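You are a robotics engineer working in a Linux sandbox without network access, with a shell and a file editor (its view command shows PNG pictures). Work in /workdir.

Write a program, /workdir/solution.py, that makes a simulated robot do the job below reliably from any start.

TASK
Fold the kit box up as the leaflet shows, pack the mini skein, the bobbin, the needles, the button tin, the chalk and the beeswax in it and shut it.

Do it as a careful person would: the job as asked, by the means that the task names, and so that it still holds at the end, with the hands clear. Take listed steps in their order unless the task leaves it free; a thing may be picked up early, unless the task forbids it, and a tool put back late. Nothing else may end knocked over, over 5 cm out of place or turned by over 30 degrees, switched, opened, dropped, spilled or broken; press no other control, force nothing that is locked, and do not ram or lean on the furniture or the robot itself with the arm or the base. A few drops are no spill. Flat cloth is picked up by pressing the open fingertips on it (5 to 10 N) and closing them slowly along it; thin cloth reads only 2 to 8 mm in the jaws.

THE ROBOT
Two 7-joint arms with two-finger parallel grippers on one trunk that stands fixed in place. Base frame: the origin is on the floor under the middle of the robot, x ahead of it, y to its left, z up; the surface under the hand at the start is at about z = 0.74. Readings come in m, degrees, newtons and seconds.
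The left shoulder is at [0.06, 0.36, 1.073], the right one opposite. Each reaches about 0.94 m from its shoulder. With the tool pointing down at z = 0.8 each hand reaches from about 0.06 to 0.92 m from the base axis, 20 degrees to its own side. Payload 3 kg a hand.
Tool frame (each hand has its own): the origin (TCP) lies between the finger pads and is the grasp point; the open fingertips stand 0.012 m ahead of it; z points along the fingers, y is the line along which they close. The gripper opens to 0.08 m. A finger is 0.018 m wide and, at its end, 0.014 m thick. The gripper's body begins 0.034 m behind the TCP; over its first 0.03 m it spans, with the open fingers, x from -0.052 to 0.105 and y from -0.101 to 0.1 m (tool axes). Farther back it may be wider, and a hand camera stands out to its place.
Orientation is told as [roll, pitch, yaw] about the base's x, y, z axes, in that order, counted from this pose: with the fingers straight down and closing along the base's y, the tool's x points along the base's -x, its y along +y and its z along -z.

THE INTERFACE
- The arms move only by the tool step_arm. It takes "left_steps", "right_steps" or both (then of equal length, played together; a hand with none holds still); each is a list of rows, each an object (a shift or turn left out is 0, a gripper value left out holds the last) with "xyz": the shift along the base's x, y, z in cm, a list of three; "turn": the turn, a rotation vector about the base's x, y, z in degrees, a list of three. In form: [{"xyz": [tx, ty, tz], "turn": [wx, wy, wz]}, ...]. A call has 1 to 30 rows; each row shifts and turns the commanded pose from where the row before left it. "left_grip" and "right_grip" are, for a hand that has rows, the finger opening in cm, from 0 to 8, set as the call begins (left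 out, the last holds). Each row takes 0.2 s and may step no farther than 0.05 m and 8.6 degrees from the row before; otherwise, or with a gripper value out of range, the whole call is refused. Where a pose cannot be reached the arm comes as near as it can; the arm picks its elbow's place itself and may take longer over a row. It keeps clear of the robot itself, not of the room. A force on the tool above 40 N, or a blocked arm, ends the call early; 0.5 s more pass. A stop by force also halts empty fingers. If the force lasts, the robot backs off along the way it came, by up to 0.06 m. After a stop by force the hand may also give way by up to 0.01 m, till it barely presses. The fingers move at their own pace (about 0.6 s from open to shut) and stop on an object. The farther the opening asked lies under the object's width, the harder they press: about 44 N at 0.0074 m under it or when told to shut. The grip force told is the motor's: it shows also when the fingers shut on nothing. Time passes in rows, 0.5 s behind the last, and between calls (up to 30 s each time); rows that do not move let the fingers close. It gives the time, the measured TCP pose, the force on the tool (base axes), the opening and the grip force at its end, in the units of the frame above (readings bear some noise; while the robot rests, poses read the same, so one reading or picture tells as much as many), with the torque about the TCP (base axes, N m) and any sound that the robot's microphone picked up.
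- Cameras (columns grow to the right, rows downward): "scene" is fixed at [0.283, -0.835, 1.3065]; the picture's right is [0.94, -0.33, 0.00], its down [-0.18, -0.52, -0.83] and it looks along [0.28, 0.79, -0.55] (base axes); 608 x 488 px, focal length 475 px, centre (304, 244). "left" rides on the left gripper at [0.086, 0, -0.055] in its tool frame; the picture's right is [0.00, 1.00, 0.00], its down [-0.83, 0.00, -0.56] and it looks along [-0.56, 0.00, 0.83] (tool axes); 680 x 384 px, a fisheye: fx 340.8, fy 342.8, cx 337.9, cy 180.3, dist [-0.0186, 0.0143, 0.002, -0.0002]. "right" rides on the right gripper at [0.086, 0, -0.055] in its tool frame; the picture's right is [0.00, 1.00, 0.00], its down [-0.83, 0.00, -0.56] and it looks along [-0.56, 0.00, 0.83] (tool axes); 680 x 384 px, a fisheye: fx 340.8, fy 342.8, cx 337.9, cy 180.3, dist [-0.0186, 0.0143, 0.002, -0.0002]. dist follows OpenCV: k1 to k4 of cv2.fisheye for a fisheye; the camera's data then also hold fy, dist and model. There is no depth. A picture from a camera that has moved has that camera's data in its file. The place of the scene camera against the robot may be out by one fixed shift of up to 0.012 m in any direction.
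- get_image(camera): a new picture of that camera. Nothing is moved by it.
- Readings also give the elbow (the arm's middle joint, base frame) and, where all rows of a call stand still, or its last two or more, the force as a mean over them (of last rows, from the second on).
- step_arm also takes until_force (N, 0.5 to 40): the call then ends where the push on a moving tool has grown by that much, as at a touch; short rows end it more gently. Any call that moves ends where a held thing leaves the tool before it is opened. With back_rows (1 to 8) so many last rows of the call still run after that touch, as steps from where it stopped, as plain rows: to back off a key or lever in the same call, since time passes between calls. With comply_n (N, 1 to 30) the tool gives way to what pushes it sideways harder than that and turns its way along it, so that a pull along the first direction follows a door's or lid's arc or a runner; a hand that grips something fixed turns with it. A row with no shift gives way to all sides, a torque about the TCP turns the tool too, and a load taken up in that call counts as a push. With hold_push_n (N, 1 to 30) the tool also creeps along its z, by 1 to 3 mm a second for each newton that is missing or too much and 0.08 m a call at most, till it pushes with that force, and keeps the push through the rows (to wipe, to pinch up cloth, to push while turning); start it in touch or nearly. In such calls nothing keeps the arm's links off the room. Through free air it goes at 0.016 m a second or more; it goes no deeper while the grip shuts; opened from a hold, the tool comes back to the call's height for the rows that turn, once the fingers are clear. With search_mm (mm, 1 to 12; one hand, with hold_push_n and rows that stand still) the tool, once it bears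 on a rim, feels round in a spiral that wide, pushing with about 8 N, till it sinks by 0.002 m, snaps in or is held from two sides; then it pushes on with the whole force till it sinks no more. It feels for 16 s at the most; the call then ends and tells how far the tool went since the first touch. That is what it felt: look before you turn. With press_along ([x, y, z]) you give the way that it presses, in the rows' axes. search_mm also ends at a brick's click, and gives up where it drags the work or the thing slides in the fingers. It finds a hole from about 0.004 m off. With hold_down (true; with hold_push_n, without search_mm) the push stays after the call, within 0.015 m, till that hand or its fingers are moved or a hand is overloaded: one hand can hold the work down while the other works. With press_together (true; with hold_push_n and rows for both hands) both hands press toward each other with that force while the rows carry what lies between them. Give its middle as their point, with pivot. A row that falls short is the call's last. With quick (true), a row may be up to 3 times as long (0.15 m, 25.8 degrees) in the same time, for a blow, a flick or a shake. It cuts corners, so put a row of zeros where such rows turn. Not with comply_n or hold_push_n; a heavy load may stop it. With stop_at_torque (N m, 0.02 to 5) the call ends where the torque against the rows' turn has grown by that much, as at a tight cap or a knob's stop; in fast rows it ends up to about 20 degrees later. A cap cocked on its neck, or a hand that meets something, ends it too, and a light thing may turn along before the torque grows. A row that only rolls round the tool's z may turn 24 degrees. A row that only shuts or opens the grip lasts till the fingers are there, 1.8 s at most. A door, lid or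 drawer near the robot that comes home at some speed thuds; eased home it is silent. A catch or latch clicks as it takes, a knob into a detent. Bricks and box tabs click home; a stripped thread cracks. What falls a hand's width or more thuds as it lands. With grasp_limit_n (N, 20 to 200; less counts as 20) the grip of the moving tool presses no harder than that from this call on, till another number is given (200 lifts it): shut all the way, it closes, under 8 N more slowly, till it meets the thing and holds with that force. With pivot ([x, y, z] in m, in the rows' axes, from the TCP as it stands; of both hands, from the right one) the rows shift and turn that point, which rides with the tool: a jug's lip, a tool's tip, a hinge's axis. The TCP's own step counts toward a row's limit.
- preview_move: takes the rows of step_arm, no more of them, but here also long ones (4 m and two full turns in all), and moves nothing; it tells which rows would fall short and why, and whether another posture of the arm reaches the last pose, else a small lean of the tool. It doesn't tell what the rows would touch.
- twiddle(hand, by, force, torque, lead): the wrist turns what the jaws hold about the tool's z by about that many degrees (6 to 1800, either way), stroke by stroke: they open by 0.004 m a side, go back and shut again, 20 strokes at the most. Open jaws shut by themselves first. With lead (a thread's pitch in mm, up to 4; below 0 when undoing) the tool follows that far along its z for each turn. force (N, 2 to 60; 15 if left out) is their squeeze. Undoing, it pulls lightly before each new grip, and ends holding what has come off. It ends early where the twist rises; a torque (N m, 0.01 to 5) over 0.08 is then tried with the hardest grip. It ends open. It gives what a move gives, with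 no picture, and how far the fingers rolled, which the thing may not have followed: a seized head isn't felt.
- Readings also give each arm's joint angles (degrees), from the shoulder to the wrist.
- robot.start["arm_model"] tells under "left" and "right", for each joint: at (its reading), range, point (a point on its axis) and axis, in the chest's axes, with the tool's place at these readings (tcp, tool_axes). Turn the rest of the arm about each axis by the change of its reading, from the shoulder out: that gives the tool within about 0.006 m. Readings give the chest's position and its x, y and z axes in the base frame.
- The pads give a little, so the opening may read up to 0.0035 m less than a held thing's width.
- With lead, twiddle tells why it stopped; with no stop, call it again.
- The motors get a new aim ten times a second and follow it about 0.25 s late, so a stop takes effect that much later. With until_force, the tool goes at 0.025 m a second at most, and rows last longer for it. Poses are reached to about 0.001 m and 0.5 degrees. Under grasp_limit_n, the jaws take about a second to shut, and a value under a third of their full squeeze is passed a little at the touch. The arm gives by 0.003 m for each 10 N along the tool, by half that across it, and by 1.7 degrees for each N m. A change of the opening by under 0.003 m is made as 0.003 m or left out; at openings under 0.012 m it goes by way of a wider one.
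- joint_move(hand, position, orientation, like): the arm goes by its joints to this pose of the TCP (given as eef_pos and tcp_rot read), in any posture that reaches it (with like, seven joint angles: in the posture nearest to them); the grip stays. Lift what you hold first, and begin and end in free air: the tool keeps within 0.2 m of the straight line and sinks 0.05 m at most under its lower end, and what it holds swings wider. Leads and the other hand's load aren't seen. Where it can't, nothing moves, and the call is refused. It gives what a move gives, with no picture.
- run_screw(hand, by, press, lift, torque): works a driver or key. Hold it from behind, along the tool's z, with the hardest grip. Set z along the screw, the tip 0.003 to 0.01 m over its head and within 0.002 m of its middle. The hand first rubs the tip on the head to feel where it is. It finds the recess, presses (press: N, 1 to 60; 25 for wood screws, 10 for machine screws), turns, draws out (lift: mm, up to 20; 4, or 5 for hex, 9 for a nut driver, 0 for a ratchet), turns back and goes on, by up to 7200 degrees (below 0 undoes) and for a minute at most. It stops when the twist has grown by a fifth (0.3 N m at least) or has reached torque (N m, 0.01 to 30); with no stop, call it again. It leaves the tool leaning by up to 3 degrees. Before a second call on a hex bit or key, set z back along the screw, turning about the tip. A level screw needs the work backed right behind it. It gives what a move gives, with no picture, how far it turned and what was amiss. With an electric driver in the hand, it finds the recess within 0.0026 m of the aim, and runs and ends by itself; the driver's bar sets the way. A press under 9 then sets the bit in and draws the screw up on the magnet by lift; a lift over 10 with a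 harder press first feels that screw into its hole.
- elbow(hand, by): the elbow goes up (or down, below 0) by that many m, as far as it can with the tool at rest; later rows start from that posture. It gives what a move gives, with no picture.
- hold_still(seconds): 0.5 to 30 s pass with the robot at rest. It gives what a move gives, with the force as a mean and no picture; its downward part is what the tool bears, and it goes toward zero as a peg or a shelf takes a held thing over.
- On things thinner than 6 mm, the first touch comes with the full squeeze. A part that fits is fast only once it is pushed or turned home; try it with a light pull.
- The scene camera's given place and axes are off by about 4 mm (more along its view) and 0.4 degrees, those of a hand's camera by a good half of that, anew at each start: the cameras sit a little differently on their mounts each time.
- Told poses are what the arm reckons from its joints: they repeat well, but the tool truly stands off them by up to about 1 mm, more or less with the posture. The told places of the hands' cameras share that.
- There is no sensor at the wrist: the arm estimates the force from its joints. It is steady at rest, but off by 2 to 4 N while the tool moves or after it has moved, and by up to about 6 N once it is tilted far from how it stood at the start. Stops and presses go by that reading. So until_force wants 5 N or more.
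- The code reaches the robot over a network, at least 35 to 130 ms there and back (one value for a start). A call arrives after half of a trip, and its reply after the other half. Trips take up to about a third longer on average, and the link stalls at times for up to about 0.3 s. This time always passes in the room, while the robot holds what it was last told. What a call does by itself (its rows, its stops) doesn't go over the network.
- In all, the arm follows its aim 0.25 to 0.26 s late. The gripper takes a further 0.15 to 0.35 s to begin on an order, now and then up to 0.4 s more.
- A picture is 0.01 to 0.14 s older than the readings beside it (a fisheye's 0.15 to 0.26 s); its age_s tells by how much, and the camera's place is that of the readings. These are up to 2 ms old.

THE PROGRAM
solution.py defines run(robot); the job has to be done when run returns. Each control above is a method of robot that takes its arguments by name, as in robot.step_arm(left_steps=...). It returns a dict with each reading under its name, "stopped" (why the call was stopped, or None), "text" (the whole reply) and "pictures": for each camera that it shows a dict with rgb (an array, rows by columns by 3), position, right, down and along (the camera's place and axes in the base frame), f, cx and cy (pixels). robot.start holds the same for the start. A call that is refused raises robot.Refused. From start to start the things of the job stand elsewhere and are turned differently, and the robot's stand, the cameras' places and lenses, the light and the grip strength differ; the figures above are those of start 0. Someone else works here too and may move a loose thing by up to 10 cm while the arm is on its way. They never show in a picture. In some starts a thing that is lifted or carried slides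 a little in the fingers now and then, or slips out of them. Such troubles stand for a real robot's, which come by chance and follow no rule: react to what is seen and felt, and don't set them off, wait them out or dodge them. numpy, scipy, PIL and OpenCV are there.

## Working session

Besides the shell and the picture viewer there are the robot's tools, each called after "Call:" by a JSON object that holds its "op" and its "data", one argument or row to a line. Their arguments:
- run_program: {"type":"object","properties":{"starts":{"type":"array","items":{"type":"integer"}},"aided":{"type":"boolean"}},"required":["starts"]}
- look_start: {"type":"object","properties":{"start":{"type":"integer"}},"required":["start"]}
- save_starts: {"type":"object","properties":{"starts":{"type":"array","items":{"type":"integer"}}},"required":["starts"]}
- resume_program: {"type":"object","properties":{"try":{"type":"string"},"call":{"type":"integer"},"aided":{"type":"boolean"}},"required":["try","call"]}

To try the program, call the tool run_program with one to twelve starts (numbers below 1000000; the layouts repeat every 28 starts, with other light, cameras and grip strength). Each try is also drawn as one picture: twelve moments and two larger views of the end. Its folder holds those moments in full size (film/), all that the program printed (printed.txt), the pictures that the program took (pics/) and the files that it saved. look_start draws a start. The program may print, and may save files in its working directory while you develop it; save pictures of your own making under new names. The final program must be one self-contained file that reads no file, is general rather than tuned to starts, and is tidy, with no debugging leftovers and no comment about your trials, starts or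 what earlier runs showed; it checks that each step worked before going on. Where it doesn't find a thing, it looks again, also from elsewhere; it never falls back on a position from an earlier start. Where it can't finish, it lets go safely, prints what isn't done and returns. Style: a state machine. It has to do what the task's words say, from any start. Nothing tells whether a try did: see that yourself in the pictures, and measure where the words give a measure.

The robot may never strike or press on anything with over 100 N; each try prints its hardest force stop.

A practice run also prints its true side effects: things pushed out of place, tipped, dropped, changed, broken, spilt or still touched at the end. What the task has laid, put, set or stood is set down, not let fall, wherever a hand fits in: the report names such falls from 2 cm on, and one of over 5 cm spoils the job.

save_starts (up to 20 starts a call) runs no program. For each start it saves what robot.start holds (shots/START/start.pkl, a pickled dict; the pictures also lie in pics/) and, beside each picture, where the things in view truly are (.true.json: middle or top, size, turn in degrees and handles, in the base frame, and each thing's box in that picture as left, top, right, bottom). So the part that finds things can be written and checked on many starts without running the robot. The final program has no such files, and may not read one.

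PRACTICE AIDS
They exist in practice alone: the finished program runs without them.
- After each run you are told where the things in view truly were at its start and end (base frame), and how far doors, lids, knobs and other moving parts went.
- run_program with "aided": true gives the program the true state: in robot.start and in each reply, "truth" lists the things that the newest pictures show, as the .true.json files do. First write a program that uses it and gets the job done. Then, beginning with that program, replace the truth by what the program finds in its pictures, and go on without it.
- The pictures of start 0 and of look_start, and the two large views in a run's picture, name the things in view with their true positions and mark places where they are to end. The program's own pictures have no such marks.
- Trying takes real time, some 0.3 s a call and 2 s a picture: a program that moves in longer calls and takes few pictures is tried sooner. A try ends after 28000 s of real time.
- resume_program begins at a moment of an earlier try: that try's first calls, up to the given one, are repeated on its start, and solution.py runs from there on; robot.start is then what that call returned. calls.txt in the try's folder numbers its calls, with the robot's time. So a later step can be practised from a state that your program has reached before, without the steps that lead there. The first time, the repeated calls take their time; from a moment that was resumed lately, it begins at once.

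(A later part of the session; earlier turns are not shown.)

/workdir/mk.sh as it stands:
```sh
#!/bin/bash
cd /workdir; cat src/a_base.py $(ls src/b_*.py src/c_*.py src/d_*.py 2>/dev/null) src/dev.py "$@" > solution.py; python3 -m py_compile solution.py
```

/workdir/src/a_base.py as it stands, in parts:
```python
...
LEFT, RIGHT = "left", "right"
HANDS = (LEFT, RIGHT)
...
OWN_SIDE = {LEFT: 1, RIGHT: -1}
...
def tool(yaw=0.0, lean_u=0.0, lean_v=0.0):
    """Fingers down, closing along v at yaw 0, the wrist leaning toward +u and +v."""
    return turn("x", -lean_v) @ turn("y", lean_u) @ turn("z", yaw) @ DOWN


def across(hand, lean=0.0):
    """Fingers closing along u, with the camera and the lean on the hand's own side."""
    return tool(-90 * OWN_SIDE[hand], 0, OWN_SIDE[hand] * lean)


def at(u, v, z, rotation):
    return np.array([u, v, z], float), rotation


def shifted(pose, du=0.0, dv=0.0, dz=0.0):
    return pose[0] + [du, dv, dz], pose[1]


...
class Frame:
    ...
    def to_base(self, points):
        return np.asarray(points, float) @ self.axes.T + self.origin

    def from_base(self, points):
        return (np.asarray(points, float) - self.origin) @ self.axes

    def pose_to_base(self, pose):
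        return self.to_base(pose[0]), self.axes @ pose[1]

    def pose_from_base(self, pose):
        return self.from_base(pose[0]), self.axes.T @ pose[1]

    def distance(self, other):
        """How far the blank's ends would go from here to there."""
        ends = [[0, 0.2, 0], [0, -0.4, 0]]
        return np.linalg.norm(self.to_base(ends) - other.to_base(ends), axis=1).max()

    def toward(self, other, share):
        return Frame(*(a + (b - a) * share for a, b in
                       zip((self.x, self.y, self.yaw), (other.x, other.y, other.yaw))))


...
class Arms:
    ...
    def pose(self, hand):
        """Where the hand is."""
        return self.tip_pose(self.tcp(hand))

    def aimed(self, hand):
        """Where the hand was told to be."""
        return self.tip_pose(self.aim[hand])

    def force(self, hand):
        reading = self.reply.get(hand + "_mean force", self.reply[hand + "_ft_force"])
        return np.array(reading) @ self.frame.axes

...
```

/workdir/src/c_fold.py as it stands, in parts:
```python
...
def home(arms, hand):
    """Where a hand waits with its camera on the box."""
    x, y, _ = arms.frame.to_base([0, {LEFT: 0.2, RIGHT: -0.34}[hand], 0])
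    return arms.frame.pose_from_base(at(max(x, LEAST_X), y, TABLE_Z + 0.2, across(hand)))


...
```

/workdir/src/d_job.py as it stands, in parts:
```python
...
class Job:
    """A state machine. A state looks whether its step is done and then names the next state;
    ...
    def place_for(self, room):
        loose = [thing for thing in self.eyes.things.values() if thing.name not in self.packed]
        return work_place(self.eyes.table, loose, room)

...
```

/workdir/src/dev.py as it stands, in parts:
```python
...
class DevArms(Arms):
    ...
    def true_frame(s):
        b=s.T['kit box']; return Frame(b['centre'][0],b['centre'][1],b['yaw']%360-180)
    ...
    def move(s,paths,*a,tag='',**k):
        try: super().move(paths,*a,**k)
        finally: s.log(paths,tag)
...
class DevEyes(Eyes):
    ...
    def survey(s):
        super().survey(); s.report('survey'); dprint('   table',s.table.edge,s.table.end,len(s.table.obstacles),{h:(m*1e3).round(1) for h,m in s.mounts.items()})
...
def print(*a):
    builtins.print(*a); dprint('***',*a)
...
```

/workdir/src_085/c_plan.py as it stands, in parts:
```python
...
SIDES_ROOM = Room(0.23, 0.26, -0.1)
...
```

Call:
{"op": "run_program", "data": {
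  "starts": [28,44,52,73],
  "aided": true
}}

```text
start 28: the program ran to its end; ended at 123 s after 81 calls; force stops 2, the hardest at 40 N; side effects: none; picture: runs/086_start28/film.png
truly, at the start (base frame, m): kit box middle [0.595, -0.046, 0.741], turned 154.0 degrees; mini skein middle [0.506, 0.352, 0.75], turned 78.0 degrees; kit box inside top [0.594, -0.048, 0.743], turned 154.0 degrees; bobbin middle [0.755, 0.309, 0.75], turned -61.0 degrees; needles middle [0.655, 0.513, 0.748], turned 79.0 degrees; button tin middle [0.521, 0.446, 0.749], turned 160.0 degrees; chalk middle [0.652, 0.375, 0.748], turned 75.0 degrees; beeswax middle [0.743, 0.211, 0.748], turned 160.0 degrees; kit box front wall middle [0.653, 0.074, 0.741], turned to -0.0 degrees (shut 90.0, open 0.0); kit box left side middle [0.71, -0.102, 0.741], turned to 0.0 degrees (shut 90.0, open 0.0); kit box wall top middle [0.666, 0.101, 0.741], turned to -0.0 degrees (shut 90.0, open 0.0); kit box right side middle [0.479, 0.009, 0.741], turned to 0.0 degrees (shut 90.0, open 0.0); kit box left front ear middle [0.768, 0.018, 0.741], turned to -0.0 degrees (shut 90.0, open 0.0); kit box inner wall middle [0.678, 0.127, 0.741], turned to -0.0 degrees (shut 90.0, open 0.0); kit box right front ear middle [0.537, 0.129, 0.741], turned to 0.0 degrees (shut 90.0, open 0.0); kit box back wall middle [0.537, -0.166, 0.741], turned to -0.0 degrees (shut 90.0, open 0.0)
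truly, at the end (base frame, m): kit box middle [0.577, -0.101, 0.742], turned 178.0 degrees; mini skein middle [0.506, 0.352, 0.75], turned 78.0 degrees; kit box inside top [0.577, -0.103, 0.743], turned 178.0 degrees; bobbin middle [0.755, 0.309, 0.75], turned -61.0 degrees; beeswax middle [0.743, 0.211, 0.748], turned 160.0 degrees; kit box lid middle [0.568, -0.362, 0.741], turned to 0.0 degrees (shut 90.0, open 0.0); kit box front wall middle [0.581, 0.032, 0.742], turned to 0.0 degrees (shut 90.0, open 0.0); kit box wall top middle [0.582, 0.062, 0.742], turned to -0.0 degrees (shut 90.0, open 0.0); kit box back wall middle [0.572, -0.234, 0.742], turned to -0.0 degrees (shut 90.0, open 0.0); kit box left lid wing middle [0.686, -0.369, 0.742], turned to 0.2 degrees (shut 90.0, open 0.0); kit box right lid wing middle [0.45, -0.362, 0.742], turned to 0.2 degrees (shut 90.0, open 0.0); kit box right side middle [0.449, -0.097, 0.742], turned to 0.1 degrees (shut 90.0, open 0.0); kit box inner wall middle [0.583, 0.092, 0.742], turned to -0.0 degrees (shut 90.0, open 0.0); kit box right front ear middle [0.453, 0.036, 0.742], turned to 0.1 degrees (shut 90.0, open 0.0); kit box lid flap middle [0.564, -0.485, 0.742], turned to 0.1 degrees (shut 90.0, open 0.0); kit box left side middle [0.705, -0.105, 0.742], turned to 0.1 degrees (shut 90.0, open 0.0)
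truly, parts that move: kit box front wall turns from 90 (shut) to 0 (open) degrees: -0 at the start, -0 to -0 on the way, 0 at the end; kit box left side turns from 90 (shut) to 0 (open) degrees: 0 at the start, 0 to 0.1 on the way, 0.1 at the end; kit box wall top turns from 90 (shut) to 0 (open) degrees: -0 at the start, -0 to -0 on the way, -0 at the end; kit box right side turns from 90 (shut) to 0 (open) degrees: 0 at the start, 0 to 0.1 on the way, 0.1 at the end; kit box left front ear turns from 90 (shut) to 0 (open) degrees: -0 at the start, -0 to -0 on the way, 0 at the end; kit box inner wall turns from 90 (shut) to 0 (open) degrees: -0 at the start, -0 to -0 on the way, -0 at the end; kit box right front ear turns from 90 (shut) to 0 (open) degrees: 0 at the start, 0 to 0.1 on the way, 0.1 at the end; kit box back wall turns from 90 (shut) to 0 (open) degrees: -0 at the start, -0 to -0 on the way, -0 at the end
Setback while trying to lay the flat box where the hands can work on it: stopped in row 5 (right hand): the force on the tool passed its limit at 40 N (the readings are from after the stop); the commanded pose is now the measured one
Setback while trying to lay the flat box where the hands can work on it: stopped in row 2 (right hand): the force on the tool passed its limit at 40 N (the readings are from after the stop); the commanded pose is now the measured one
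Not done: lay the flat box where the hands can work on it; fold the side walls up; fold the front ears in; fold the front wall and lock its tabs; fold the back ears in; fold the back wall and the lid's flap; fold the lid's wings; pack the things; shut the lid
END  | 8,-1 y-2 FW=0 LS=0 WT=0 RS=0 LFE=0 IW=0 RFE=0 BW=0 RW=0 RBE=0 LID=0 FL=0 LW=0 LBE=0

start 44: the program ran to its end; ended at 230 s after 149 calls; force stops 0; side effects: none; picture: runs/086_start44/film.png
truly, at the start (base frame, m): kit box middle [0.701, -0.06, 0.741], turned -176.0 degrees; mini skein middle [0.614, 0.342, 0.75], turned -15.0 degrees; kit box inside top [0.701, -0.061, 0.743], turned -176.0 degrees; bobbin middle [0.695, 0.419, 0.75], turned -69.0 degrees; needles middle [0.535, 0.427, 0.748], turned -66.0 degrees; button tin middle [0.511, 0.162, 0.749], turned 176.0 degrees; chalk middle [0.663, 0.512, 0.748], turned 145.0 degrees; beeswax middle [0.519, 0.252, 0.748], turned 81.0 degrees; kit box right side middle [0.573, -0.069, 0.741], turned to 0.0 degrees (shut 90.0, open 0.0); kit box front wall middle [0.691, 0.073, 0.741], turned to -0.0 degrees (shut 90.0, open 0.0); kit box right front ear middle [0.564, 0.063, 0.741], turned to -0.0 degrees (shut 90.0, open 0.0); kit box wall top middle [0.689, 0.103, 0.741], turned to -0.0 degrees (shut 90.0, open 0.0); kit box back wall middle [0.711, -0.192, 0.741], turned to -0.0 degrees (shut 90.0, open 0.0); kit box left side middle [0.829, -0.05, 0.741], turned to 0.0 degrees (shut 90.0, open 0.0); kit box inner wall middle [0.687, 0.132, 0.741], turned to 0.0 degrees (shut 90.0, open 0.0); kit box right back ear middle [0.584, -0.201, 0.741], turned to 0.0 degrees (shut 90.0, open 0.0)
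truly, at the end (base frame, m): kit box middle [0.57, -0.122, 0.741], turned -178.0 degrees; mini skein middle [0.611, -0.18, 0.753], turned 1.0 degrees; kit box inside top [0.57, -0.124, 0.743], turned -178.0 degrees; bobbin middle [0.531, -0.054, 0.753], turned -74.0 degrees; needles middle [0.535, -0.173, 0.751], turned 2.0 degrees; button tin middle [0.533, -0.102, 0.752], turned 171.0 degrees; chalk middle [0.61, -0.111, 0.751], turned 2.0 degrees; beeswax middle [0.608, -0.055, 0.751], turned 62.0 degrees; kit box inner wall middle [0.565, 0.071, 0.742], turned to -0.0 degrees (shut 90.0, open 0.0); kit box wall top middle [0.565, 0.041, 0.742], turned to -0.0 degrees (shut 90.0, open 0.0); kit box lid flap middle [0.581, -0.506, 0.742], turned to 0.2 degrees (shut 90.0, open 0.0); kit box front wall middle [0.566, 0.011, 0.742], turned to 0.0 degrees (shut 90.0, open 0.0); kit box lid middle [0.578, -0.383, 0.742], turned to -0.1 degrees (shut 90.0, open 0.0); kit box left lid wing middle [0.696, -0.383, 0.742], turned to 0.1 degrees (shut 90.0, open 0.0); kit box right lid wing middle [0.46, -0.39, 0.742], turned to 0.1 degrees (shut 90.0, open 0.0); kit box left front ear middle [0.694, 0.014, 0.742], turned to 0.0 degrees (shut 90.0, open 0.0)
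truly, parts that move: kit box right side turns from 90 (shut) to 0 (open) degrees: 0 at the start, 0 to 0.1 on the way, 0.1 at the end; kit box front wall turns from 90 (shut) to 0 (open) degrees: -0 at the start, -0 to 0.1 on the way, 0 at the end; kit box right front ear turns from 90 (shut) to 0 (open) degrees: -0 at the start, -0 to 0.1 on the way, 0.1 at the end; kit box wall top turns from 90 (shut) to 0 (open) degrees: -0 at the start, -0 to -0 on the way, -0 at the end; kit box back wall turns from 90 (shut) to 0 (open) degrees: -0 at the start, -0 to 0.1 on the way, 0.1 at the end; kit box left side turns from 90 (shut) to 0 (open) degrees: 0 at the start, 0 to 0 on the way, 0 at the end; kit box inner wall turns from 90 (shut) to 0 (open) degrees: 0 at the start, 0 to 0 on the way, -0 at the end; kit box right back ear turns from 90 (shut) to 0 (open) degrees: 0 at the start, 0 to 0.1 on the way, 0.1 at the end
stopped
END  | -0,0 y0 RS=0 FW=0 RFE=0 WT=0 BW=0 LS=0 IW=0 RBE=0 LFE=0 FL=0 LID=0 LW=0 RW=0 LBE=0

start 52: the program ran to its end; ended at 254 s after 163 calls; force stops 2, the hardest at 40 N; side effects: none; picture: runs/086_start52/film.png
truly, at the start (base frame, m): kit box middle [0.449, 0.038, 0.741], turned -177.0 degrees; mini skein middle [0.5, 0.329, 0.75], turned -112.0 degrees; kit box inside top [0.449, 0.036, 0.743], turned -177.0 degrees; bobbin middle [0.285, 0.255, 0.75], turned -25.0 degrees; needles middle [0.49, 0.413, 0.748], turned -105.0 degrees; button tin middle [0.362, 0.355, 0.749], turned -148.0 degrees; chalk middle [0.639, 0.311, 0.748], turned 98.0 degrees; beeswax middle [0.472, 0.505, 0.748], turned -56.0 degrees; kit box left side middle [0.577, 0.044, 0.741], turned to 0.0 degrees (shut 90.0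, open 0.0); kit box back wall middle [0.456, -0.095, 0.741], turned to -0.0 degrees (shut 90.0, open 0.0); kit box left back ear middle [0.583, -0.088, 0.741], turned to 0.0 degrees (shut 90.0, open 0.0); kit box right side middle [0.321, 0.032, 0.741], turned to 0.0 degrees (shut 90.0, open 0.0); kit box front wall middle [0.443, 0.171, 0.741], turned to -0.0 degrees (shut 90.0, open 0.0); kit box leaflet middle [0.773, 0.032, 0.873], turned -89.0 degrees; kit box left front ear middle [0.571, 0.176, 0.741], turned to -0.0 degrees (shut 90.0, open 0.0); kit box right back ear middle [0.328, -0.101, 0.741], turned to 0.0 degrees (shut 90.0, open 0.0)
truly, at the end (base frame, m): kit box middle [0.449, -0.102, 0.741], turned -178.0 degrees; mini skein middle [0.49, -0.16, 0.753], turned -179.0 degrees; kit box inside top [0.449, -0.104, 0.743], turned -178.0 degrees; bobbin middle [0.41, -0.035, 0.753], turned -86.0 degrees; needles middle [0.414, -0.154, 0.751], turned -178.0 degrees; button tin middle [0.411, -0.083, 0.752], turned -150.0 degrees; chalk middle [0.487, -0.091, 0.751], turned -178.0 degrees; beeswax middle [0.486, -0.035, 0.751], turned 122.0 degrees; kit box inner wall middle [0.443, 0.091, 0.742], turned to -0.0 degrees (shut 90.0, open 0.0); kit box wall top middle [0.444, 0.061, 0.742], turned to -0.0 degrees (shut 90.0, open 0.0); kit box lid flap middle [0.461, -0.486, 0.742], turned to 0.2 degrees (shut 90.0, open 0.0); kit box front wall middle [0.445, 0.031, 0.742], turned to 0.1 degrees (shut 90.0, open 0.0); kit box lid middle [0.457, -0.363, 0.741], turned to -0.0 degrees (shut 90.0, open 0.0); kit box right lid wing middle [0.339, -0.37, 0.742], turned to 0.1 degrees (shut 90.0, open 0.0); kit box left lid wing middle [0.575, -0.363, 0.742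], turned to 0.1 degrees (shut 90.0, open 0.0); kit box left front ear middle [0.573, 0.034, 0.742], turned to 0.0 degrees (shut 90.0, open 0.0)
truly, parts that move: kit box left side turns from 90 (shut) to 0 (open) degrees: 0 at the start, 0 to 0.1 on the way, 0.1 at the end; kit box back wall turns from 90 (shut) to 0 (open) degrees: -0 at the start, -0 to -0 on the way, 0 at the end; kit box left back ear turns from 90 (shut) to 0 (open) degrees: 0 at the start, 0 to 0.1 on the way, 0.1 at the end; kit box right side turns from 90 (shut) to 0 (open) degrees: 0 at the start, 0 to 0.1 on the way, 0.1 at the end; kit box front wall turns from 90 (shut) to 0 (open) degrees: -0 at the start, -0 to 0.1 on the way, 0.1 at the end; kit box left front ear turns from 90 (shut) to 0 (open) degrees: -0 at the start, -0 to -0 on the way, 0 at the end; kit box right back ear turns from 90 (shut) to 0 (open) degrees: 0 at the start, 0 to 0.1 on the way, 0.1 at the end; kit box inner wall turns from 90 (shut) to 0 (open) degrees: 0 at the start, 0 to 0 on the way, -0 at the end
Setback while trying to lay the flat box where the hands can work on it: stopped in row 5 (left hand): the force on the tool passed its limit at 40 N (the readings are from after the stop); the commanded pose is now the measured one
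Setback while trying to lay the flat box where the hands can work on it: stopped in row 6 (left hand): the force on the tool passed its limit at 40 N (the readings are from after the stop); the commanded pose is now the measured one
Setback while trying to pack the things: the thing is not squarely in the jaws
stopped
END  | 1,-1 y0 LS=0 BW=0 LBE=0 RS=0 FW=0 LFE=0 RBE=0 IW=0 RFE=0 RW=0 WT=0 LID=0 FL=0 LW=0

start 73: the program ran to its end; ended at 177 s after 119 calls; force stops 0; side effects: none; picture: runs/086_start73/film.png
truly, at the start (base frame, m): kit box middle [0.39, -0.028, 0.741], turned 180.0 degrees; mini skein middle [0.378, 0.307, 0.75], turned -179.0 degrees; kit box inside top [0.39, -0.029, 0.743], turned 180.0 degrees; bobbin middle [0.335, 0.394, 0.75], turned 33.0 degrees; needles middle [0.418, 0.424, 0.748], turned 176.0 degrees; button tin middle [0.512, 0.305, 0.749], turned -69.0 degrees; chalk middle [0.543, 0.21, 0.748], turned -179.0 degrees; beeswax middle [0.298, 0.285, 0.748], turned 73.0 degrees; kit box front wall middle [0.391, 0.106, 0.741], turned to -0.0 degrees (shut 90.0, open 0.0); kit box wall top middle [0.391, 0.136, 0.741], turned to -0.0 degrees (shut 90.0, open 0.0); kit box inner wall middle [0.391, 0.165, 0.741], turned to 0.0 degrees (shut 90.0, open 0.0); kit box left side middle [0.518, -0.028, 0.741], turned to 0.0 degrees (shut 90.0, open 0.0); kit box left front ear middle [0.519, 0.104, 0.741], turned to -0.0 degrees (shut 90.0, open 0.0); kit box right side middle [0.262, -0.027, 0.741], turned to 0.0 degrees (shut 90.0, open 0.0); kit box right front ear middle [0.263, 0.106, 0.741], turned to -0.0 degrees (shut 90.0, open 0.0); kit box back wall middle [0.39, -0.161, 0.741], turned to -0.0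 degrees (shut 90.0, open 0.0)
truly, at the end (base frame, m): kit box middle [0.399, -0.1, 0.741], turned -180.0 degrees; mini skein middle [0.438, -0.158, 0.753], turned -180.0 degrees; kit box inside top [0.399, -0.102, 0.743], turned -180.0 degrees; bobbin middle [0.36, -0.03, 0.753], turned 120.0 degrees; needles middle [0.362, -0.151, 0.751], turned 0.0 degrees; button tin middle [0.361, -0.079, 0.752], turned -73.0 degrees; chalk middle [0.438, -0.09, 0.751], turned -180.0 degrees; beeswax middle [0.438, -0.036, 0.751], turned 1.0 degrees; kit box inner wall middle [0.398, 0.093, 0.742], turned to -0.0 degrees (shut 90.0, open 0.0); kit box wall top middle [0.398, 0.063, 0.742], turned to -0.0 degrees (shut 90.0, open 0.0); kit box lid flap middle [0.4, -0.485, 0.742], turned to 0.1 degrees (shut 90.0, open 0.0); kit box front wall middle [0.398, 0.033, 0.742], turned to 0.0 degrees (shut 90.0, open 0.0); kit box lid middle [0.4, -0.361, 0.741], turned to -0.0 degrees (shut 90.0, open 0.0); kit box left lid wing middle [0.518, -0.364, 0.742], turned to 0.1 degrees (shut 90.0, open 0.0); kit box left front ear middle [0.526, 0.033, 0.742], turned to 0.1 degrees (shut 90.0, open 0.0); kit box right lid wing middle [0.281, -0.365, 0.742], turned to 0.1 degrees (shut 90.0, open 0.0)
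truly, parts that move: kit box front wall turns from 90 (shut) to 0 (open) degrees: -0 at the start, -0 to -0 on the way, 0 at the end; kit box wall top turns from 90 (shut) to 0 (open) degrees: -0 at the start, -0 to -0 on the way, -0 at the end; kit box inner wall turns from 90 (shut) to 0 (open) degrees: 0 at the start, 0 to 0 on the way, -0 at the end; kit box left side turns from 90 (shut) to 0 (open) degrees: 0 at the start, 0 to 0.1 on the way, 0.1 at the end; kit box left front ear turns from 90 (shut) to 0 (open) degrees: -0 at the start, -0 to 0.1 on the way, 0.1 at the end; kit box right side turns from 90 (shut) to 0 (open) degrees: 0 at the start, 0 to 0.1 on the way, 0.1 at the end; kit box right front ear turns from 90 (shut) to 0 (open) degrees: -0 at the start, -0 to -0 on the way, 0 at the end; kit box back wall turns from 90 (shut) to 0 (open) degrees: -0 at the start, -0 to -0 on the way, 0 at the end
stopped
END  | -0,0 y-0 FW=0 WT=0 IW=0 LS=0 LFE=0 RS=0 RFE=0 BW=0 RBE=0 RW=0 LID=0 LBE=0 FL=0 LW=0
```

```bash
cd /workdir; for s in 28 52; do echo "--- $s"; grep -E 'drag|== (track|survey)|\*\*\*|table' runs/086_start$s/log.txt | cut -c1-125 | awk '/=== pack/{exit} {print}' | head -42; done
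```

```text
--- 28
=== survey #0
   == survey #11 (0.595,-0.046,-25.7) q=0.00 err 0.1,0.3,0.3 
   table 0.4340000000000003 0.5800000000000012 7861 {'left': array([-0.2,  3.2,  2.4,  2.7,  1.2,  0.7]), 'right': array([-1.
   == track 0.1s #14 (0.595,-0.046,-25.7) q=0.94 err -0.2,0.2,0.3 
20s #15 drag_blank L 0,59,7 F-1,1,2 s0 R 0,-240,7 F0,-1,0 s-2 | 0,-0 y-0 
22s #16 drag_blank L -0,60,3 F1,0,3 s-1 R 0,-240,3 F-0,-0,6 s-2 | 0,-0 y-0 
24s #17 drag_blank L -5,46,3 F1,-0,2 s-1 R 22,-252,3 F-1,2,1 w9.9g0 s-2 STOP stopped in row 5 (right hand): the force on the 
*** Setback while trying to lay the flat box where the hands can work on it: stopped in row 5 (right hand): the force on the 
   == track 0.1s #26 (0.595,-0.054,-23.8) q=0.93 err 0.4,0.3,0.2 
41s #27 drag_blank L 1,60,7 F1,0,3 s-1 R -0,-239,7 F0,-1,0 s-2 | -0,-0 y-0 
43s #28 drag_blank L -0,60,2 F-0,1,3 s-1 R -1,-240,3 F-1,-2,5 s-2 | -0,-0 y-0 
44s #29 drag_blank L -2,59,3 F-1,0,6 s-1 R 3,-241,3 F2,1,1 s-2 STOP stopped in row 2 (right hand): the force on the tool pass
*** Setback while trying to lay the flat box where the hands can work on it: stopped in row 2 (right hand): the force on the 
   == track 0.1s #36 (0.595,-0.055,-23.5) q=0.94 err 0.2,0.2,-0.5 
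57s #37 drag_blank L -0,60,6 F0,-0,2 s-0 R 0,-240,6 F0,-1,1 s-1 | -0,-0 y0 
59s #38 drag_blank L -0,60,3 F0,-1,4 s-0 R 0,-240,3 F-2,-0,6 s-1 | -0,-0 y0 
62s #39 drag_blank L -33,-4,3 F2,1,3 s-4 R 99,-273,3 F-4,1,7 s-5 | 8,-35 y13 
63s #40 drag_blank L -0,60,101 F1,0,1 s-4 R 0,-240,100 F-1,0,-1 s-4 | 24,14 y-13 
   == track 0.6s #45 (0.589,-0.090,-9.9) q=0.94 err 0.3,-0.3,0.1 
   == track 0.1s #50 (0.589,-0.090,-10.0) q=0.94 err 0.3,0.1,0.0 
76s #51 drag_blank L 0,60,6 F-0,-0,1 s-1 R -1,-240,6 F-1,1,0 s-1 | -0,-0 y-0 
78s #52 drag_blank L -0,60,2 F-1,1,5 s-1 R -0,-240,4 F-1,-0,5 s-1 | -0,-0 y-0 
80s #53 drag_blank L -32,43,2 F2,1,3 s-2 R 26,-251,3 F-4,2,8 s-2 | -2,-8 y4 
82s #54 drag_blank L -0,61,101 F2,-0,0 s-2 R -0,-240,101 F-2,0,-1 s-1 | 20,4 y-7 
   == track 0.1s #59 (0.586,-0.097,-6.4) q=0.95 err 0.3,0.1,-0.4 
91s #60 drag_blank L 0,60,6 F1,-0,1 s-2 R 0,-240,6 F-0,1,1 s-0 | -0,-0 y0 
93s #61 drag_blank L 0,60,3 F1,-1,3 s-2 R 0,-240,3 F-2,-0,4 s-0 | -0,-0 y0 
94s #62 drag_blank L -27,54,2 F3,2,5 s-2 R 11,-243,3 F-2,1,6 s-1 | -4,-3 y2 
96s #63 drag_blank L 0,60,100 F1,-0,-0 s-2 R -0,-241,101 F-0,0,-1 s-1 | 15,1 y-5 
   == track 0.1s #68 (0.582,-0.099,-4.1) q=0.95 err -0.4,0.1,-0.1 
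105s #69 drag_blank L 0,60,6 F1,0,2 s-2 R -0,-240,6 F-0,-1,2 s-0 | 0,-0 y0 
107s #70 drag_blank L 0,60,2 F-0,1,4 s-2 R 0,-240,4 F-2,-2,6 s-0 | 0,-0 y0 
108s #71 drag_blank L -18,58,2 F3,1,4 s-2 R 5,-242,3 F-3,-1,6 s-1 | -1,-2 y1 
110s #72 drag_blank L -1,60,100 F1,-2,1 s-2 R -0,-240,101 F-1,-1,-1 s-1 | 13,-1 y-3 
   == track 0.1s #77 (0.580,-0.100,-3.0) q=0.95 err -0.2,0.6,-0.0 
118s #78 drag_blank L 0,60,6 F-0,-0,1 s-2 R -0,-239,6 F1,-0,-0 s-0 | 0,-1 y0 
120s #79 drag_blank L 0,60,3 F1,0,4 s-2 R -1,-240,3 F-2,-0,6 s-0 | 0,-1 y0 
122s #80 drag_blank L -15,60,2 F3,3,3 s-2 R 1,-240,3 F-2,-1,7 s-0 | -3,-1 y1 
123s #81 drag_blank L -1,60,102 F1,1,2 s-2 R -0,-239,101 F-1,-1,-1 s-0 | 9,-1 y-2 
*** Not done: lay the flat box where the hands can work on it; fold the side walls up; fold the front ears in; fold the front
*** END  | 8,-1 y-2 FW=0 LS=0 WT=0 RS=0 LFE=0 IW=0 RFE=0 BW=0 RW=0 RBE=0 LID=0 FL=0 LW=0 LBE=0
--- 52
=== survey #0
   == survey #11 (0.449,0.039,2.7) q=0.00 err -0.1,0.6,-0.3 
   table 0.23400000000000012 0.5800000000000012 18644 {'left': array([ 0.1,  2. , -0.2,  1.1,  0.1,  7. ]), 'right': array([ 
   == track 0.1s #14 (0.448,0.038,2.8) q=0.95 err -0.7,0.2,-0.2 
18s #15 drag_blank L -1,60,7 F-0,0,1 s2 R -0,-239,6 F2,0,-0 s-1 | 1,-0 y0 
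20s #16 drag_blank L -0,60,3 F-1,2,6 s2 R 0,-240,3 F-2,0,5 s-1 | 1,-0 y0 
22s #17 drag_blank L -1,28,3 F2,-1,1 s2 R -4,-272,3 F-1,-0,5 s-1 STOP stopped in row 5 (left hand): the force on the tool pas
*** Setback while trying to lay the flat box where the hands can work on it: stopped in row 5 (left hand): the force on the t
   == track 0.1s #24 (0.449,0.009,2.5) q=0.96 err -1.2,0.7,-0.5 
33s #25 drag_blank L 0,60,6 F1,-1,1 s2 R 0,-240,6 F2,0,-1 s-2 | 1,-1 y0 
35s #26 drag_blank L 0,60,3 F1,0,5 s2 R -0,-240,3 F-0,-1,6 s-1 | 1,-1 y0 
37s #27 drag_blank L -1,25,3 F1,0,1 s2 R -7,-275,3 F3,-0,1 s-1 STOP stopped in row 6 (left hand): the force on the tool passe
*** Setback while trying to lay the flat box where the hands can work on it: stopped in row 6 (left hand): the force on the t
   == track 0.1s #34 (0.449,-0.022,2.2) q=0.97 err -1.0,0.5,0.2 
49s #35 drag_blank L -0,60,6 F1,0,-0 s3 R -0,-240,7 F2,0,1 s-1 | 1,-1 y-0 
51s #36 drag_blank L -0,59,2 F-1,1,6 s3 R -0,-240,4 F1,-1,6 s-1 | 1,-1 y-0 
54s #37 drag_blank L -5,-26,2 F2,4,6 s4 R -17,-326,3 F2,4,7 s-1 | -3,-79 y-0 
56s #38 drag_blank L -1,60,100 F1,-0,1 s3 R 1,-241,101 F1,-3,0 s-0 | 3,7 y2 
   == track 0.1s #43 (0.448,-0.101,1.6) q=0.95 err -0.7,0.6,-0.4 
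   == track 0.1s #46 (0.448,-0.101,1.7) q=0.96 err -0.8,0.7,-0.3 
   == track 0.0s #57 (0.449,-0.103,1.7) q=1.00 err -0.2,-1.0,-0.3 
   == track 0.0s #71 (0.448,-0.103,1.7) q=1.00 err -0.5,-1.0,-0.3 
*** Setback while trying to pack the things: the thing is not squarely in the jaws
   == track 0.0s #102 (0.449,-0.103,1.7) q=1.00 err -0.3,-1.0,-0.3 
   == track 0.1s #116 (0.449,-0.103,1.7) q=0.99 err -0.2,-1.0,-0.3 
   == track 0.0s #137 (0.449,-0.103,1.7) q=0.99 err -0.2,-1.1,-0.3 
   == track 0.0s #151 (0.449,-0.103,1.7) q=1.00 err -0.3,-1.1,-0.3 
   == track 0.1s #158 (0.448,-0.101,1.7) q=0.95 err -0.6,0.7,-0.3 
*** stopped
*** END  | 1,-1 y0 LS=0 BW=0 LBE=0 RS=0 FW=0 LFE=0 RBE=0 IW=0 RFE=0 RW=0 WT=0 LID=0 FL=0 LW=0
```

```bash
cd /workdir && grep -E 'things|pull_in|\*\*\*|pick .* w.*g[1-9]' runs/086_start52/log.txt | cut -c1-125; echo; grep -E 'things|pull_in|\*\*\*|pick .* w.*g[1-9]' runs/086_start44/log.txt | cut -c1-125;
```

```text
   things need(1,1)m1.3 chal(1,-1)m1.8 mini(-2,1)m1.4 butt(0,2)m0.4 bees(-0,1)m1.1 bobb(-2,1)m0.9
*** Setback while trying to lay the flat box where the hands can work on it: stopped in row 5 (left hand): the force on the t
*** Setback while trying to lay the flat box where the hands can work on it: stopped in row 6 (left hand): the force on the t
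   things chal(1,-1)m1.3 need(0,0)m0.5 mini(-2,0)m1.2
74s #53 pick L 63,429,7 F1,1,-0 w33.3g18 s-0 | 1,-1 y0 
   things bees(3,0)m2.8 bobb(1,1)m0.3
98s #67 pick L -152,363,7 F1,1,1 w32.9g17 s0 | 0,1 y0 
   things chal(2,-0)m2.1 bees(0,0)m0.5 need(0,-0)m0.6
*** Setback while trying to pack the things: the thing is not squarely in the jaws
   things chal(1,-0)m2.1 need(0,-0)m0.6 bees(-0,0)m0.6
   things chal(1,-1)m1.1 need(0,0)m0.6
146s #98 pick L 98,462,7 F1,0,0 w23.1g17 s-0 | 1,1 y0 
   things butt(-0,-0)m0.2
170s #112 pick L -73,460,7 F2,1,1 w44.8g17 s0 | 0,1 y0 
   things chal(0,1)m0.7
189s #124 pull_in L 246,409,30 F1,0,2 w28.0g0 s-1 | 0,1 y0 
192s #125 pull_in L 196,409,8 F0,0,-0 w28.0g0 s-1 | 0,1 y0 
194s #126 pull_in L 161,409,100 F2,1,0 w28.0g0 s-0 | 0,1 y0 
   things bees(-3,2)m1.0 chal(-1,-1)m1.0
207s #133 pick L 159,410,6 F2,1,2 w39.5g17 s1 | 0,1 y0 
   things bees(-2,0)m0.6
232s #147 pick L 39,607,6 F0,1,0 w38.8g18 s-1 EL0.42 | 0,1 y0 
*** stopped
*** END  | 1,-1 y0 LS=0 BW=0 LBE=0 RS=0 FW=0 LFE=0 RBE=0 IW=0 RFE=0 RW=0 WT=0 LID=0 FL=0 LW=0

   things need(0,-1)m0.8 mini(-0,-0)m1.9 bees(0,-0)m1.0 bobb(-0,-0)m1.0 butt(0,-1)m0.3 chal(0,-0)m1.5
   things mini(-0,-1)m1.5
78s #55 pick L 58,463,6 F-0,1,1 w33.4g19 s-0 | -0,1 y0 
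   things need(-1,-2)m0.9 bobb(-0,-2)m0.3
102s #69 pick L 140,536,6 F-1,-1,1 w32.8g19 s0 EL0.39 | -0,1 y0 
   things bobb(-3,-18)m2.3 need(-1,-1)m0.6
126s #83 pick L -21,550,6 F-1,-0,-0 w23.0g18 s0 EL0.39 | -1,1 y0 
   things bobb(1,-9)m0.6 butt(-0,-1)m0.2
152s #97 pick L -51,285,6 F-0,-1,2 w44.6g19 s0 | -1,1 y0 
   things chal(-1,1)m0.7
170s #109 pull_in L 111,670,30 F-1,-0,1 w27.6g0 s-7 EL0.40 | -0,1 y0 
173s #110 pull_in L 111,619,9 F-0,1,0 w27.6g0 s-7 | -0,1 y0 
175s #111 pull_in L 111,592,100 F-0,-0,-0 w27.6g0 s-1 EL0.40 | -0,1 y0 
   things chal(-1,1)m0.6
186s #119 pick L 107,590,6 F-0,1,2 w39.4g18 s0 EL0.41 | -0,1 y0 
   things bees(0,-0)m0.6
210s #133 pick L -40,377,7 F-0,-0,2 w39.0g18 s-0 | -1,1 y0 
*** stopped
*** END  | -0,0 y0 RS=0 FW=0 RFE=0 WT=0 BW=0 LS=0 IW=0 RBE=0 LFE=0 FL=0 LID=0 LW=0 RW=0 LBE=0
```

```bash
cd /workdir && cat > e.py <<'E'
def run(robot):
    j=Job(robot); j.eyes.survey(); a=j.arms; LOG=[]
    def trial(name,rot,grip,z,step=0.01,hand=RIGHT):
        out=[]
        for d in ((0.0,-0.03),(0,0.03)):
            a.frame=a.true_frame(); f0=a.frame
            p=at(0,-0.09,z,rot)
            try:
                a.move({hand:[shifted(p,dz=0.04),shifted(p,dz=0.005)]},{hand:grip})
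                a.move({hand:[p]*3},step=0.001); F0=a.force(hand); z0=a.pose(hand)[0][2]
                a.move({hand:[shifted(p,*d)]},step=step); F1=a.force(hand)
                s=''
            except Setback: s='STOP'; F0=F1=a.force(hand); z0=0
            c=f0.from_base(a.true_frame().to_base([0,-0.09,0]))-[0,-0.09,0]; h=a.pose(hand)[0]-p[0]
            out.append(f'{c[1]/ (h[1]+1e-9):.2f} z{z0*1e3:.1f} F{F0[2]:.0f}>{F1[1]:.0f},{F1[2]:.0f} {s}')
            a.move({hand:[shifted(a.aimed(hand),dz=0.03)]})
        builtins.print(name,' | '.join(out))
    a.move({LEFT:[shifted(home(a,LEFT),dv=0.08)]})
    trial('shut45',tool(45),0,0.001)
    trial('shut45 hard',tool(45),0,-0.002)
    trial('open45',tool(45),0.04,0.001)
    trial('shut90',tool(90),0,0.001)
    trial('shut90 lean-10',tool(90,0,-10),0,0.0025)
    trial('shut90 lean-25',tool(90,0,-25),0,0.0045)
    trial('shut90 lean-40',tool(90,0,-40),0,0.006)
    trial('open90 lean-25',tool(90,0,-25),0.04,0.0045)
    trial('shut90 lean-25 slow',tool(90,0,-25),0,0.0045,0.003)
    trial('shut45 slow',tool(45),0,0.001,0.003)
E
./mk.sh e.py
```

```text
(no output)
```

Call:
{"op": "run_program", "data": {
  "starts": [28],
  "aided": true
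}}

```text
start 28: the program ran to its end; ended at 129 s after 92 calls; force stops 2, the hardest at 40 N; side effects: none; picture: runs/087_start28/film.png
truly, at the start (base frame, m): kit box middle [0.595, -0.046, 0.741], turned 154.0 degrees; mini skein middle [0.506, 0.352, 0.75], turned 78.0 degrees; kit box inside top [0.594, -0.048, 0.743], turned 154.0 degrees; bobbin middle [0.755, 0.309, 0.75], turned -61.0 degrees; needles middle [0.655, 0.513, 0.748], turned 79.0 degrees; button tin middle [0.521, 0.446, 0.749], turned 160.0 degrees; chalk middle [0.652, 0.375, 0.748], turned 75.0 degrees; beeswax middle [0.743, 0.211, 0.748], turned 160.0 degrees; kit box front wall middle [0.653, 0.074, 0.741], turned to -0.0 degrees (shut 90.0, open 0.0); kit box left side middle [0.71, -0.102, 0.741], turned to 0.0 degrees (shut 90.0, open 0.0); kit box wall top middle [0.666, 0.101, 0.741], turned to -0.0 degrees (shut 90.0, open 0.0); kit box right side middle [0.479, 0.009, 0.741], turned to 0.0 degrees (shut 90.0, open 0.0); kit box left front ear middle [0.768, 0.018, 0.741], turned to -0.0 degrees (shut 90.0, open 0.0); kit box inner wall middle [0.678, 0.127, 0.741], turned to -0.0 degrees (shut 90.0, open 0.0); kit box right front ear middle [0.537, 0.129, 0.741], turned to 0.0 degrees (shut 90.0, open 0.0); kit box back wall middle [0.537, -0.166, 0.741], turned to -0.0 degrees (shut 90.0, open 0.0)
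truly, at the end (base frame, m): kit box middle [0.605, -0.05, 0.741], turned 153.0 degrees; mini skein middle [0.506, 0.352, 0.75], turned 78.0 degrees; kit box inside top [0.604, -0.052, 0.743], turned 153.0 degrees; bobbin middle [0.755, 0.309, 0.75], turned -61.0 degrees; needles middle [0.655, 0.513, 0.748], turned 79.0 degrees; chalk middle [0.652, 0.375, 0.748], turned 75.0 degrees; beeswax middle [0.743, 0.211, 0.748], turned 160.0 degrees; kit box back wall middle [0.545, -0.169, 0.741], turned to -0.0 degrees (shut 90.0, open 0.0); kit box right back ear middle [0.431, -0.111, 0.742], turned to 0.2 degrees (shut 90.0, open 0.0); kit box left back ear middle [0.659, -0.226, 0.742], turned to 0.2 degrees (shut 90.0, open 0.0); kit box right side middle [0.49, 0.007, 0.742], turned to 0.1 degrees (shut 90.0, open 0.0); kit box left side middle [0.719, -0.108, 0.742], turned to 0.1 degrees (shut 90.0, open 0.0); kit box lid middle [0.487, -0.284, 0.741], turned to -0.0 degrees (shut 90.0, open 0.0); kit box right lid wing middle [0.38, -0.234, 0.742], turned to 0.2 degrees (shut 90.0, open 0.0); kit box left lid wing middle [0.591, -0.34, 0.742], turned to 0.5 degrees (shut 90.0, open 0.0); kit box front wall middle [0.665, 0.069, 0.741], turned to -0.0 degrees (shut 90.0, open 0.0)
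truly, parts that move: kit box front wall turns from 90 (shut) to 0 (open) degrees: -0 at the start, -0 to -0 on the way, -0 at the end; kit box left side turns from 90 (shut) to 0 (open) degrees: 0 at the start, 0 to 0.1 on the way, 0.1 at the end; kit box wall top turns from 90 (shut) to 0 (open) degrees: -0 at the start, -0 to -0 on the way, -0 at the end; kit box right side turns from 90 (shut) to 0 (open) degrees: 0 at the start, 0 to 0.1 on the way, 0.1 at the end; kit box left front ear turns from 90 (shut) to 0 (open) degrees: -0 at the start, -0 to -0 on the way, -0 at the end; kit box inner wall turns from 90 (shut) to 0 (open) degrees: -0 at the start, -0 to -0 on the way, -0 at the end; kit box right front ear turns from 90 (shut) to 0 (open) degrees: 0 at the start, 0 to 0 on the way, 0 at the end; kit box back wall turns from 90 (shut) to 0 (open) degrees: -0 at the start, -0 to 0.1 on the way, -0 at the end
shut45 0.42 z3.3 F7>6,7  | 0.96 z3.3 F5>-2,6 
shut45 hard 0.98 z3.1 F12>4,11  | 1.01 z3.1 F12>-8,14 
open45 0.33 z3.4 F6>2,8  | 0.49 z0.0 F1>-1,1 STOP
shut90 0.81 z3.3 F6>3,5  | 0.94 z3.3 F6>-3,5 
shut90 lean-10 0.93 z4.7 F5>2,4  | 0.97 z4.9 F4>-4,6 
shut90 lean-25 0.93 z7.0 F4>2,2  | 0.97 z6.9 F5>-3,5 
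shut90 lean-40 0.92 z11.6 F16>6,13  | 0.00 z0.0 F-1>-1,-1 STOP
open90 lean-25 0.99 z7.1 F6>1,4  | 0.98 z7.0 F6>-5,8 
shut90 lean-25 slow 0.91 z7.1 F7>2,6  | 0.94 z6.9 F5>-4,8 
shut45 slow 0.85 z3.4 F7>4,7  | 0.92 z3.2 F7>-4,10
```

```bash
cd /workdir && cat > e.py <<'E'
def run(robot):
    j=Job(robot); j.eyes.survey(); a=j.arms
    f0=a.true_frame(); goal=j.place_for(SIDES_ROOM); f0=f0.toward(goal,0.15)
    def drag(name,to,rot,z,step):
        a.frame=fr=a.true_frame(); spots={LEFT:(0,0.06),RIGHT:(0,-0.24)}
        def press(h,zz,f=fr): return fr.pose_from_base(f.pose_to_base(at(*spots[h],zz,rot(h))))
        s=''
        a.move({h:[press(h,0.05),press(h,z+0.007)] for h in HANDS},dict.fromkeys(HANDS,0))
        try:
            a.move({h:[press(h,z)]*3 for h in HANDS},step=0.001); F=[a.force(h)[2] for h in HANDS]
            a.move({h:[press(h,z,fr.toward(to,k)) for k in (0.25,0.5,0.75,1)] for h in HANDS},step=step)
            F+=[a.force(h)[2] for h in HANDS]
        except Setback as e: s='STOP '+str(e)[11:32]; F=[]
        a.move({h:[shifted(a.aimed(h),dz=dz) for dz in (0.01,0.04)] for h in HANDS})
        t=a.true_frame()
        builtins.print(name,f'{fr.distance(to)*1e3:.0f} -> {t.distance(to)*1e3:.0f}',np.round(F),s)
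    for name,rot,z,step in (('vert hard slow',lambda h:tool(-45*OWN_SIDE[h]),-0.001,0.004),('lean slow',lambda h:across(h,15),0.0025,0.004),('lean mid',lambda h:across(h,15),0.0025,0.007),('vert soft slower',lambda h:tool(-45*OWN_SIDE[h]),0.001,0.0025)):
        drag(name,goal,rot,z,step); drag(name,f0,rot,z,step)
E
./mk.sh e.py
```

```text
(no output)
```

Call:
{"op": "run_program", "data": {
  "starts": [28,52],
  "aided": true
}}

```text
start 28: the program ran to its end; ended at 103 s after 45 calls; force stops 0; side effects: none; picture: runs/088_start28/film.png
truly, at the start (base frame, m): kit box middle [0.595, -0.046, 0.741], turned 154.0 degrees; mini skein middle [0.506, 0.352, 0.75], turned 78.0 degrees; kit box inside top [0.594, -0.048, 0.743], turned 154.0 degrees; bobbin middle [0.755, 0.309, 0.75], turned -61.0 degrees; needles middle [0.655, 0.513, 0.748], turned 79.0 degrees; button tin middle [0.521, 0.446, 0.749], turned 160.0 degrees; chalk middle [0.652, 0.375, 0.748], turned 75.0 degrees; beeswax middle [0.743, 0.211, 0.748], turned 160.0 degrees; kit box front wall middle [0.653, 0.074, 0.741], turned to -0.0 degrees (shut 90.0, open 0.0); kit box left side middle [0.71, -0.102, 0.741], turned to 0.0 degrees (shut 90.0, open 0.0); kit box wall top middle [0.666, 0.101, 0.741], turned to -0.0 degrees (shut 90.0, open 0.0); kit box right side middle [0.479, 0.009, 0.741], turned to 0.0 degrees (shut 90.0, open 0.0); kit box left front ear middle [0.768, 0.018, 0.741], turned to -0.0 degrees (shut 90.0, open 0.0); kit box inner wall middle [0.678, 0.127, 0.741], turned to -0.0 degrees (shut 90.0, open 0.0); kit box right front ear middle [0.537, 0.129, 0.741], turned to 0.0 degrees (shut 90.0, open 0.0); kit box back wall middle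 [0.537, -0.166, 0.741], turned to -0.0 degrees (shut 90.0, open 0.0)
truly, at the end (base frame, m): kit box middle [0.586, -0.057, 0.741], turned 163.0 degrees; mini skein middle [0.506, 0.352, 0.75], turned 78.0 degrees; kit box inside top [0.586, -0.059, 0.743], turned 163.0 degrees; bobbin middle [0.755, 0.309, 0.75], turned -61.0 degrees; chalk middle [0.652, 0.375, 0.748], turned 75.0 degrees; beeswax middle [0.743, 0.211, 0.748], turned 160.0 degrees; kit box lid middle [0.511, -0.308, 0.741], turned to -0.0 degrees (shut 90.0, open 0.0); kit box front wall middle [0.625, 0.07, 0.742], turned to 0.0 degrees (shut 90.0, open 0.0); kit box wall top middle [0.633, 0.099, 0.742], turned to -0.0 degrees (shut 90.0, open 0.0); kit box back wall middle [0.548, -0.185, 0.741], turned to 0.0 degrees (shut 90.0, open 0.0); kit box right lid wing middle [0.397, -0.277, 0.742], turned to 0.2 degrees (shut 90.0, open 0.0); kit box inner wall middle [0.642, 0.127, 0.742], turned to -0.0 degrees (shut 90.0, open 0.0); kit box left side middle [0.709, -0.094, 0.742], turned to 0.1 degrees (shut 90.0, open 0.0); kit box left front ear middle [0.747, 0.033, 0.742], turned to 0.0 degrees (shut 90.0, open 0.0); kit box left lid wing middle [0.623, -0.345, 0.742], turned to 0.3 degrees (shut 90.0, open 0.0); kit box right back ear middle [0.426, -0.147, 0.742], turned to 0.1 degrees (shut 90.0, open 0.0)
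truly, parts that move: kit box front wall turns from 90 (shut) to 0 (open) degrees: -0 at the start, -0 to 0.1 on the way, 0 at the end; kit box left side turns from 90 (shut) to 0 (open) degrees: 0 at the start, 0 to 0.1 on the way, 0.1 at the end; kit box wall top turns from 90 (shut) to 0 (open) degrees: -0 at the start, -0 to -0 on the way, -0 at the end; kit box right side turns from 90 (shut) to 0 (open) degrees: 0 at the start, 0 to 0.1 on the way, 0.1 at the end; kit box left front ear turns from 90 (shut) to 0 (open) degrees: -0 at the start, -0 to -0 on the way, 0 at the end; kit box inner wall turns from 90 (shut) to 0 (open) degrees: -0 at the start, -0 to -0 on the way, -0 at the end; kit box right front ear turns from 90 (shut) to 0 (open) degrees: 0 at the start, 0 to 0.1 on the way, 0.1 at the end; kit box back wall turns from 90 (shut) to 0 (open) degrees: -0 at the start, -0 to -0 on the way, 0 at the end
vert hard slow 177 -> 35 [ 9. 10. 10. 15.] 
vert hard slow 121 -> 28 [10. 10. 12.  9.] 
lean slow 121 -> 29 [ 8.  7.  7. 12.] 
lean slow 126 -> 29 [ 8.  9. 10.  8.] 
lean mid 120 -> 28 [ 8. 11.  6. 12.] 
lean mid 124 -> 37 [ 7. 11.  8. 10.] 
vert soft slower 113 -> 30 [ 6.  8.  8. 11.] 
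vert soft slower 126 -> 32 [5. 9. 7. 7.]

start 52: the program ran to its end; ended at 94 s after 46 calls; force stops 3, the hardest at 40 N; side effects: none; picture: runs/088_start52/film.png
truly, at the start (base frame, m): kit box middle [0.449, 0.038, 0.741], turned -177.0 degrees; mini skein middle [0.5, 0.329, 0.75], turned -112.0 degrees; kit box inside top [0.449, 0.036, 0.743], turned -177.0 degrees; bobbin middle [0.285, 0.255, 0.75], turned -25.0 degrees; needles middle [0.49, 0.413, 0.748], turned -105.0 degrees; button tin middle [0.362, 0.355, 0.749], turned -148.0 degrees; chalk middle [0.639, 0.311, 0.748], turned 98.0 degrees; beeswax middle [0.472, 0.505, 0.748], turned -56.0 degrees; kit box left side middle [0.577, 0.044, 0.741], turned to 0.0 degrees (shut 90.0, open 0.0); kit box back wall middle [0.456, -0.095, 0.741], turned to -0.0 degrees (shut 90.0, open 0.0); kit box left back ear middle [0.583, -0.088, 0.741], turned to 0.0 degrees (shut 90.0, open 0.0); kit box right side middle [0.321, 0.032, 0.741], turned to 0.0 degrees (shut 90.0, open 0.0); kit box front wall middle [0.443, 0.171, 0.741], turned to -0.0 degrees (shut 90.0, open 0.0); kit box leaflet middle [0.773, 0.032, 0.873], turned -89.0 degrees; kit box left front ear middle [0.571, 0.176, 0.741], turned to -0.0 degrees (shut 90.0, open 0.0); kit box right back ear middle [0.328, -0.101, 0.741], turned to 0.0 degrees (shut 90.0, open 0.0)
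truly, at the end (base frame, m): kit box middle [0.462, -0.001, 0.742], turned -179.0 degrees; mini skein middle [0.5, 0.329, 0.75], turned -112.0 degrees; kit box inside top [0.462, -0.003, 0.743], turned -179.0 degrees; bobbin middle [0.285, 0.255, 0.75], turned -25.0 degrees; needles middle [0.49, 0.413, 0.748], turned -105.0 degrees; button tin middle [0.362, 0.355, 0.749], turned -148.0 degrees; chalk middle [0.639, 0.311, 0.748], turned 98.0 degrees; kit box lid middle [0.465, -0.262, 0.741], turned to 0.0 degrees (shut 90.0, open 0.0); kit box front wall middle [0.46, 0.132, 0.742], turned to 0.0 degrees (shut 90.0, open 0.0); kit box wall top middle [0.46, 0.162, 0.742], turned to -0.0 degrees (shut 90.0, open 0.0); kit box back wall middle [0.463, -0.134, 0.742], turned to -0.0 degrees (shut 90.0, open 0.0); kit box inner wall middle [0.459, 0.192, 0.742], turned to -0.0 degrees (shut 90.0, open 0.0); kit box right lid wing middle [0.347, -0.267, 0.742], turned to 0.2 degrees (shut 90.0, open 0.0); kit box right front ear middle [0.332, 0.13, 0.742], turned to 0.1 degrees (shut 90.0, open 0.0); kit box left lid wing middle [0.583, -0.264, 0.742], turned to 0.2 degrees (shut 90.0, open 0.0); kit box right side middle [0.333, -0.003, 0.742], turned to 0.1 degrees (shut 90.0, open 0.0)
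truly, parts that move: kit box left side turns from 90 (shut) to 0 (open) degrees: 0 at the start, 0 to 0.1 on the way, 0.1 at the end; kit box back wall turns from 90 (shut) to 0 (open) degrees: -0 at the start, -0 to -0 on the way, -0 at the end; kit box left back ear turns from 90 (shut) to 0 (open) degrees: 0 at the start, 0 to 0 on the way, 0 at the end; kit box right side turns from 90 (shut) to 0 (open) degrees: 0 at the start, 0 to 0.1 on the way, 0.1 at the end; kit box front wall turns from 90 (shut) to 0 (open) degrees: -0 at the start, -0 to -0 on the way, 0 at the end; kit box left front ear turns from 90 (shut) to 0 (open) degrees: -0 at the start, -0 to -0 on the way, 0 at the end; kit box right back ear turns from 90 (shut) to 0 (open) degrees: 0 at the start, 0 to 0 on the way, 0 at the end; kit box inner wall turns from 90 (shut) to 0 (open) degrees: 0 at the start, 0 to 0 on the way, -0 at the end
vert hard slow 141 -> 131 [] STOP row 5 (left hand): th
vert hard slow 12 -> 6 [] STOP row 4 (left hand): th
lean slow 124 -> 17 [ 6. 10.  8. 13.] 
lean slow 108 -> 17 [ 5. 10.  9. 13.] 
lean mid 108 -> 106 [] STOP row 2 (left hand): th
lean mid 20 -> 6 [ 9. 10.  7. 12.] 
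vert soft slower 117 -> 21 [7. 7. 8. 8.] 
vert soft slower 102 -> 26 [ 5. 10.  7. 12.]
```

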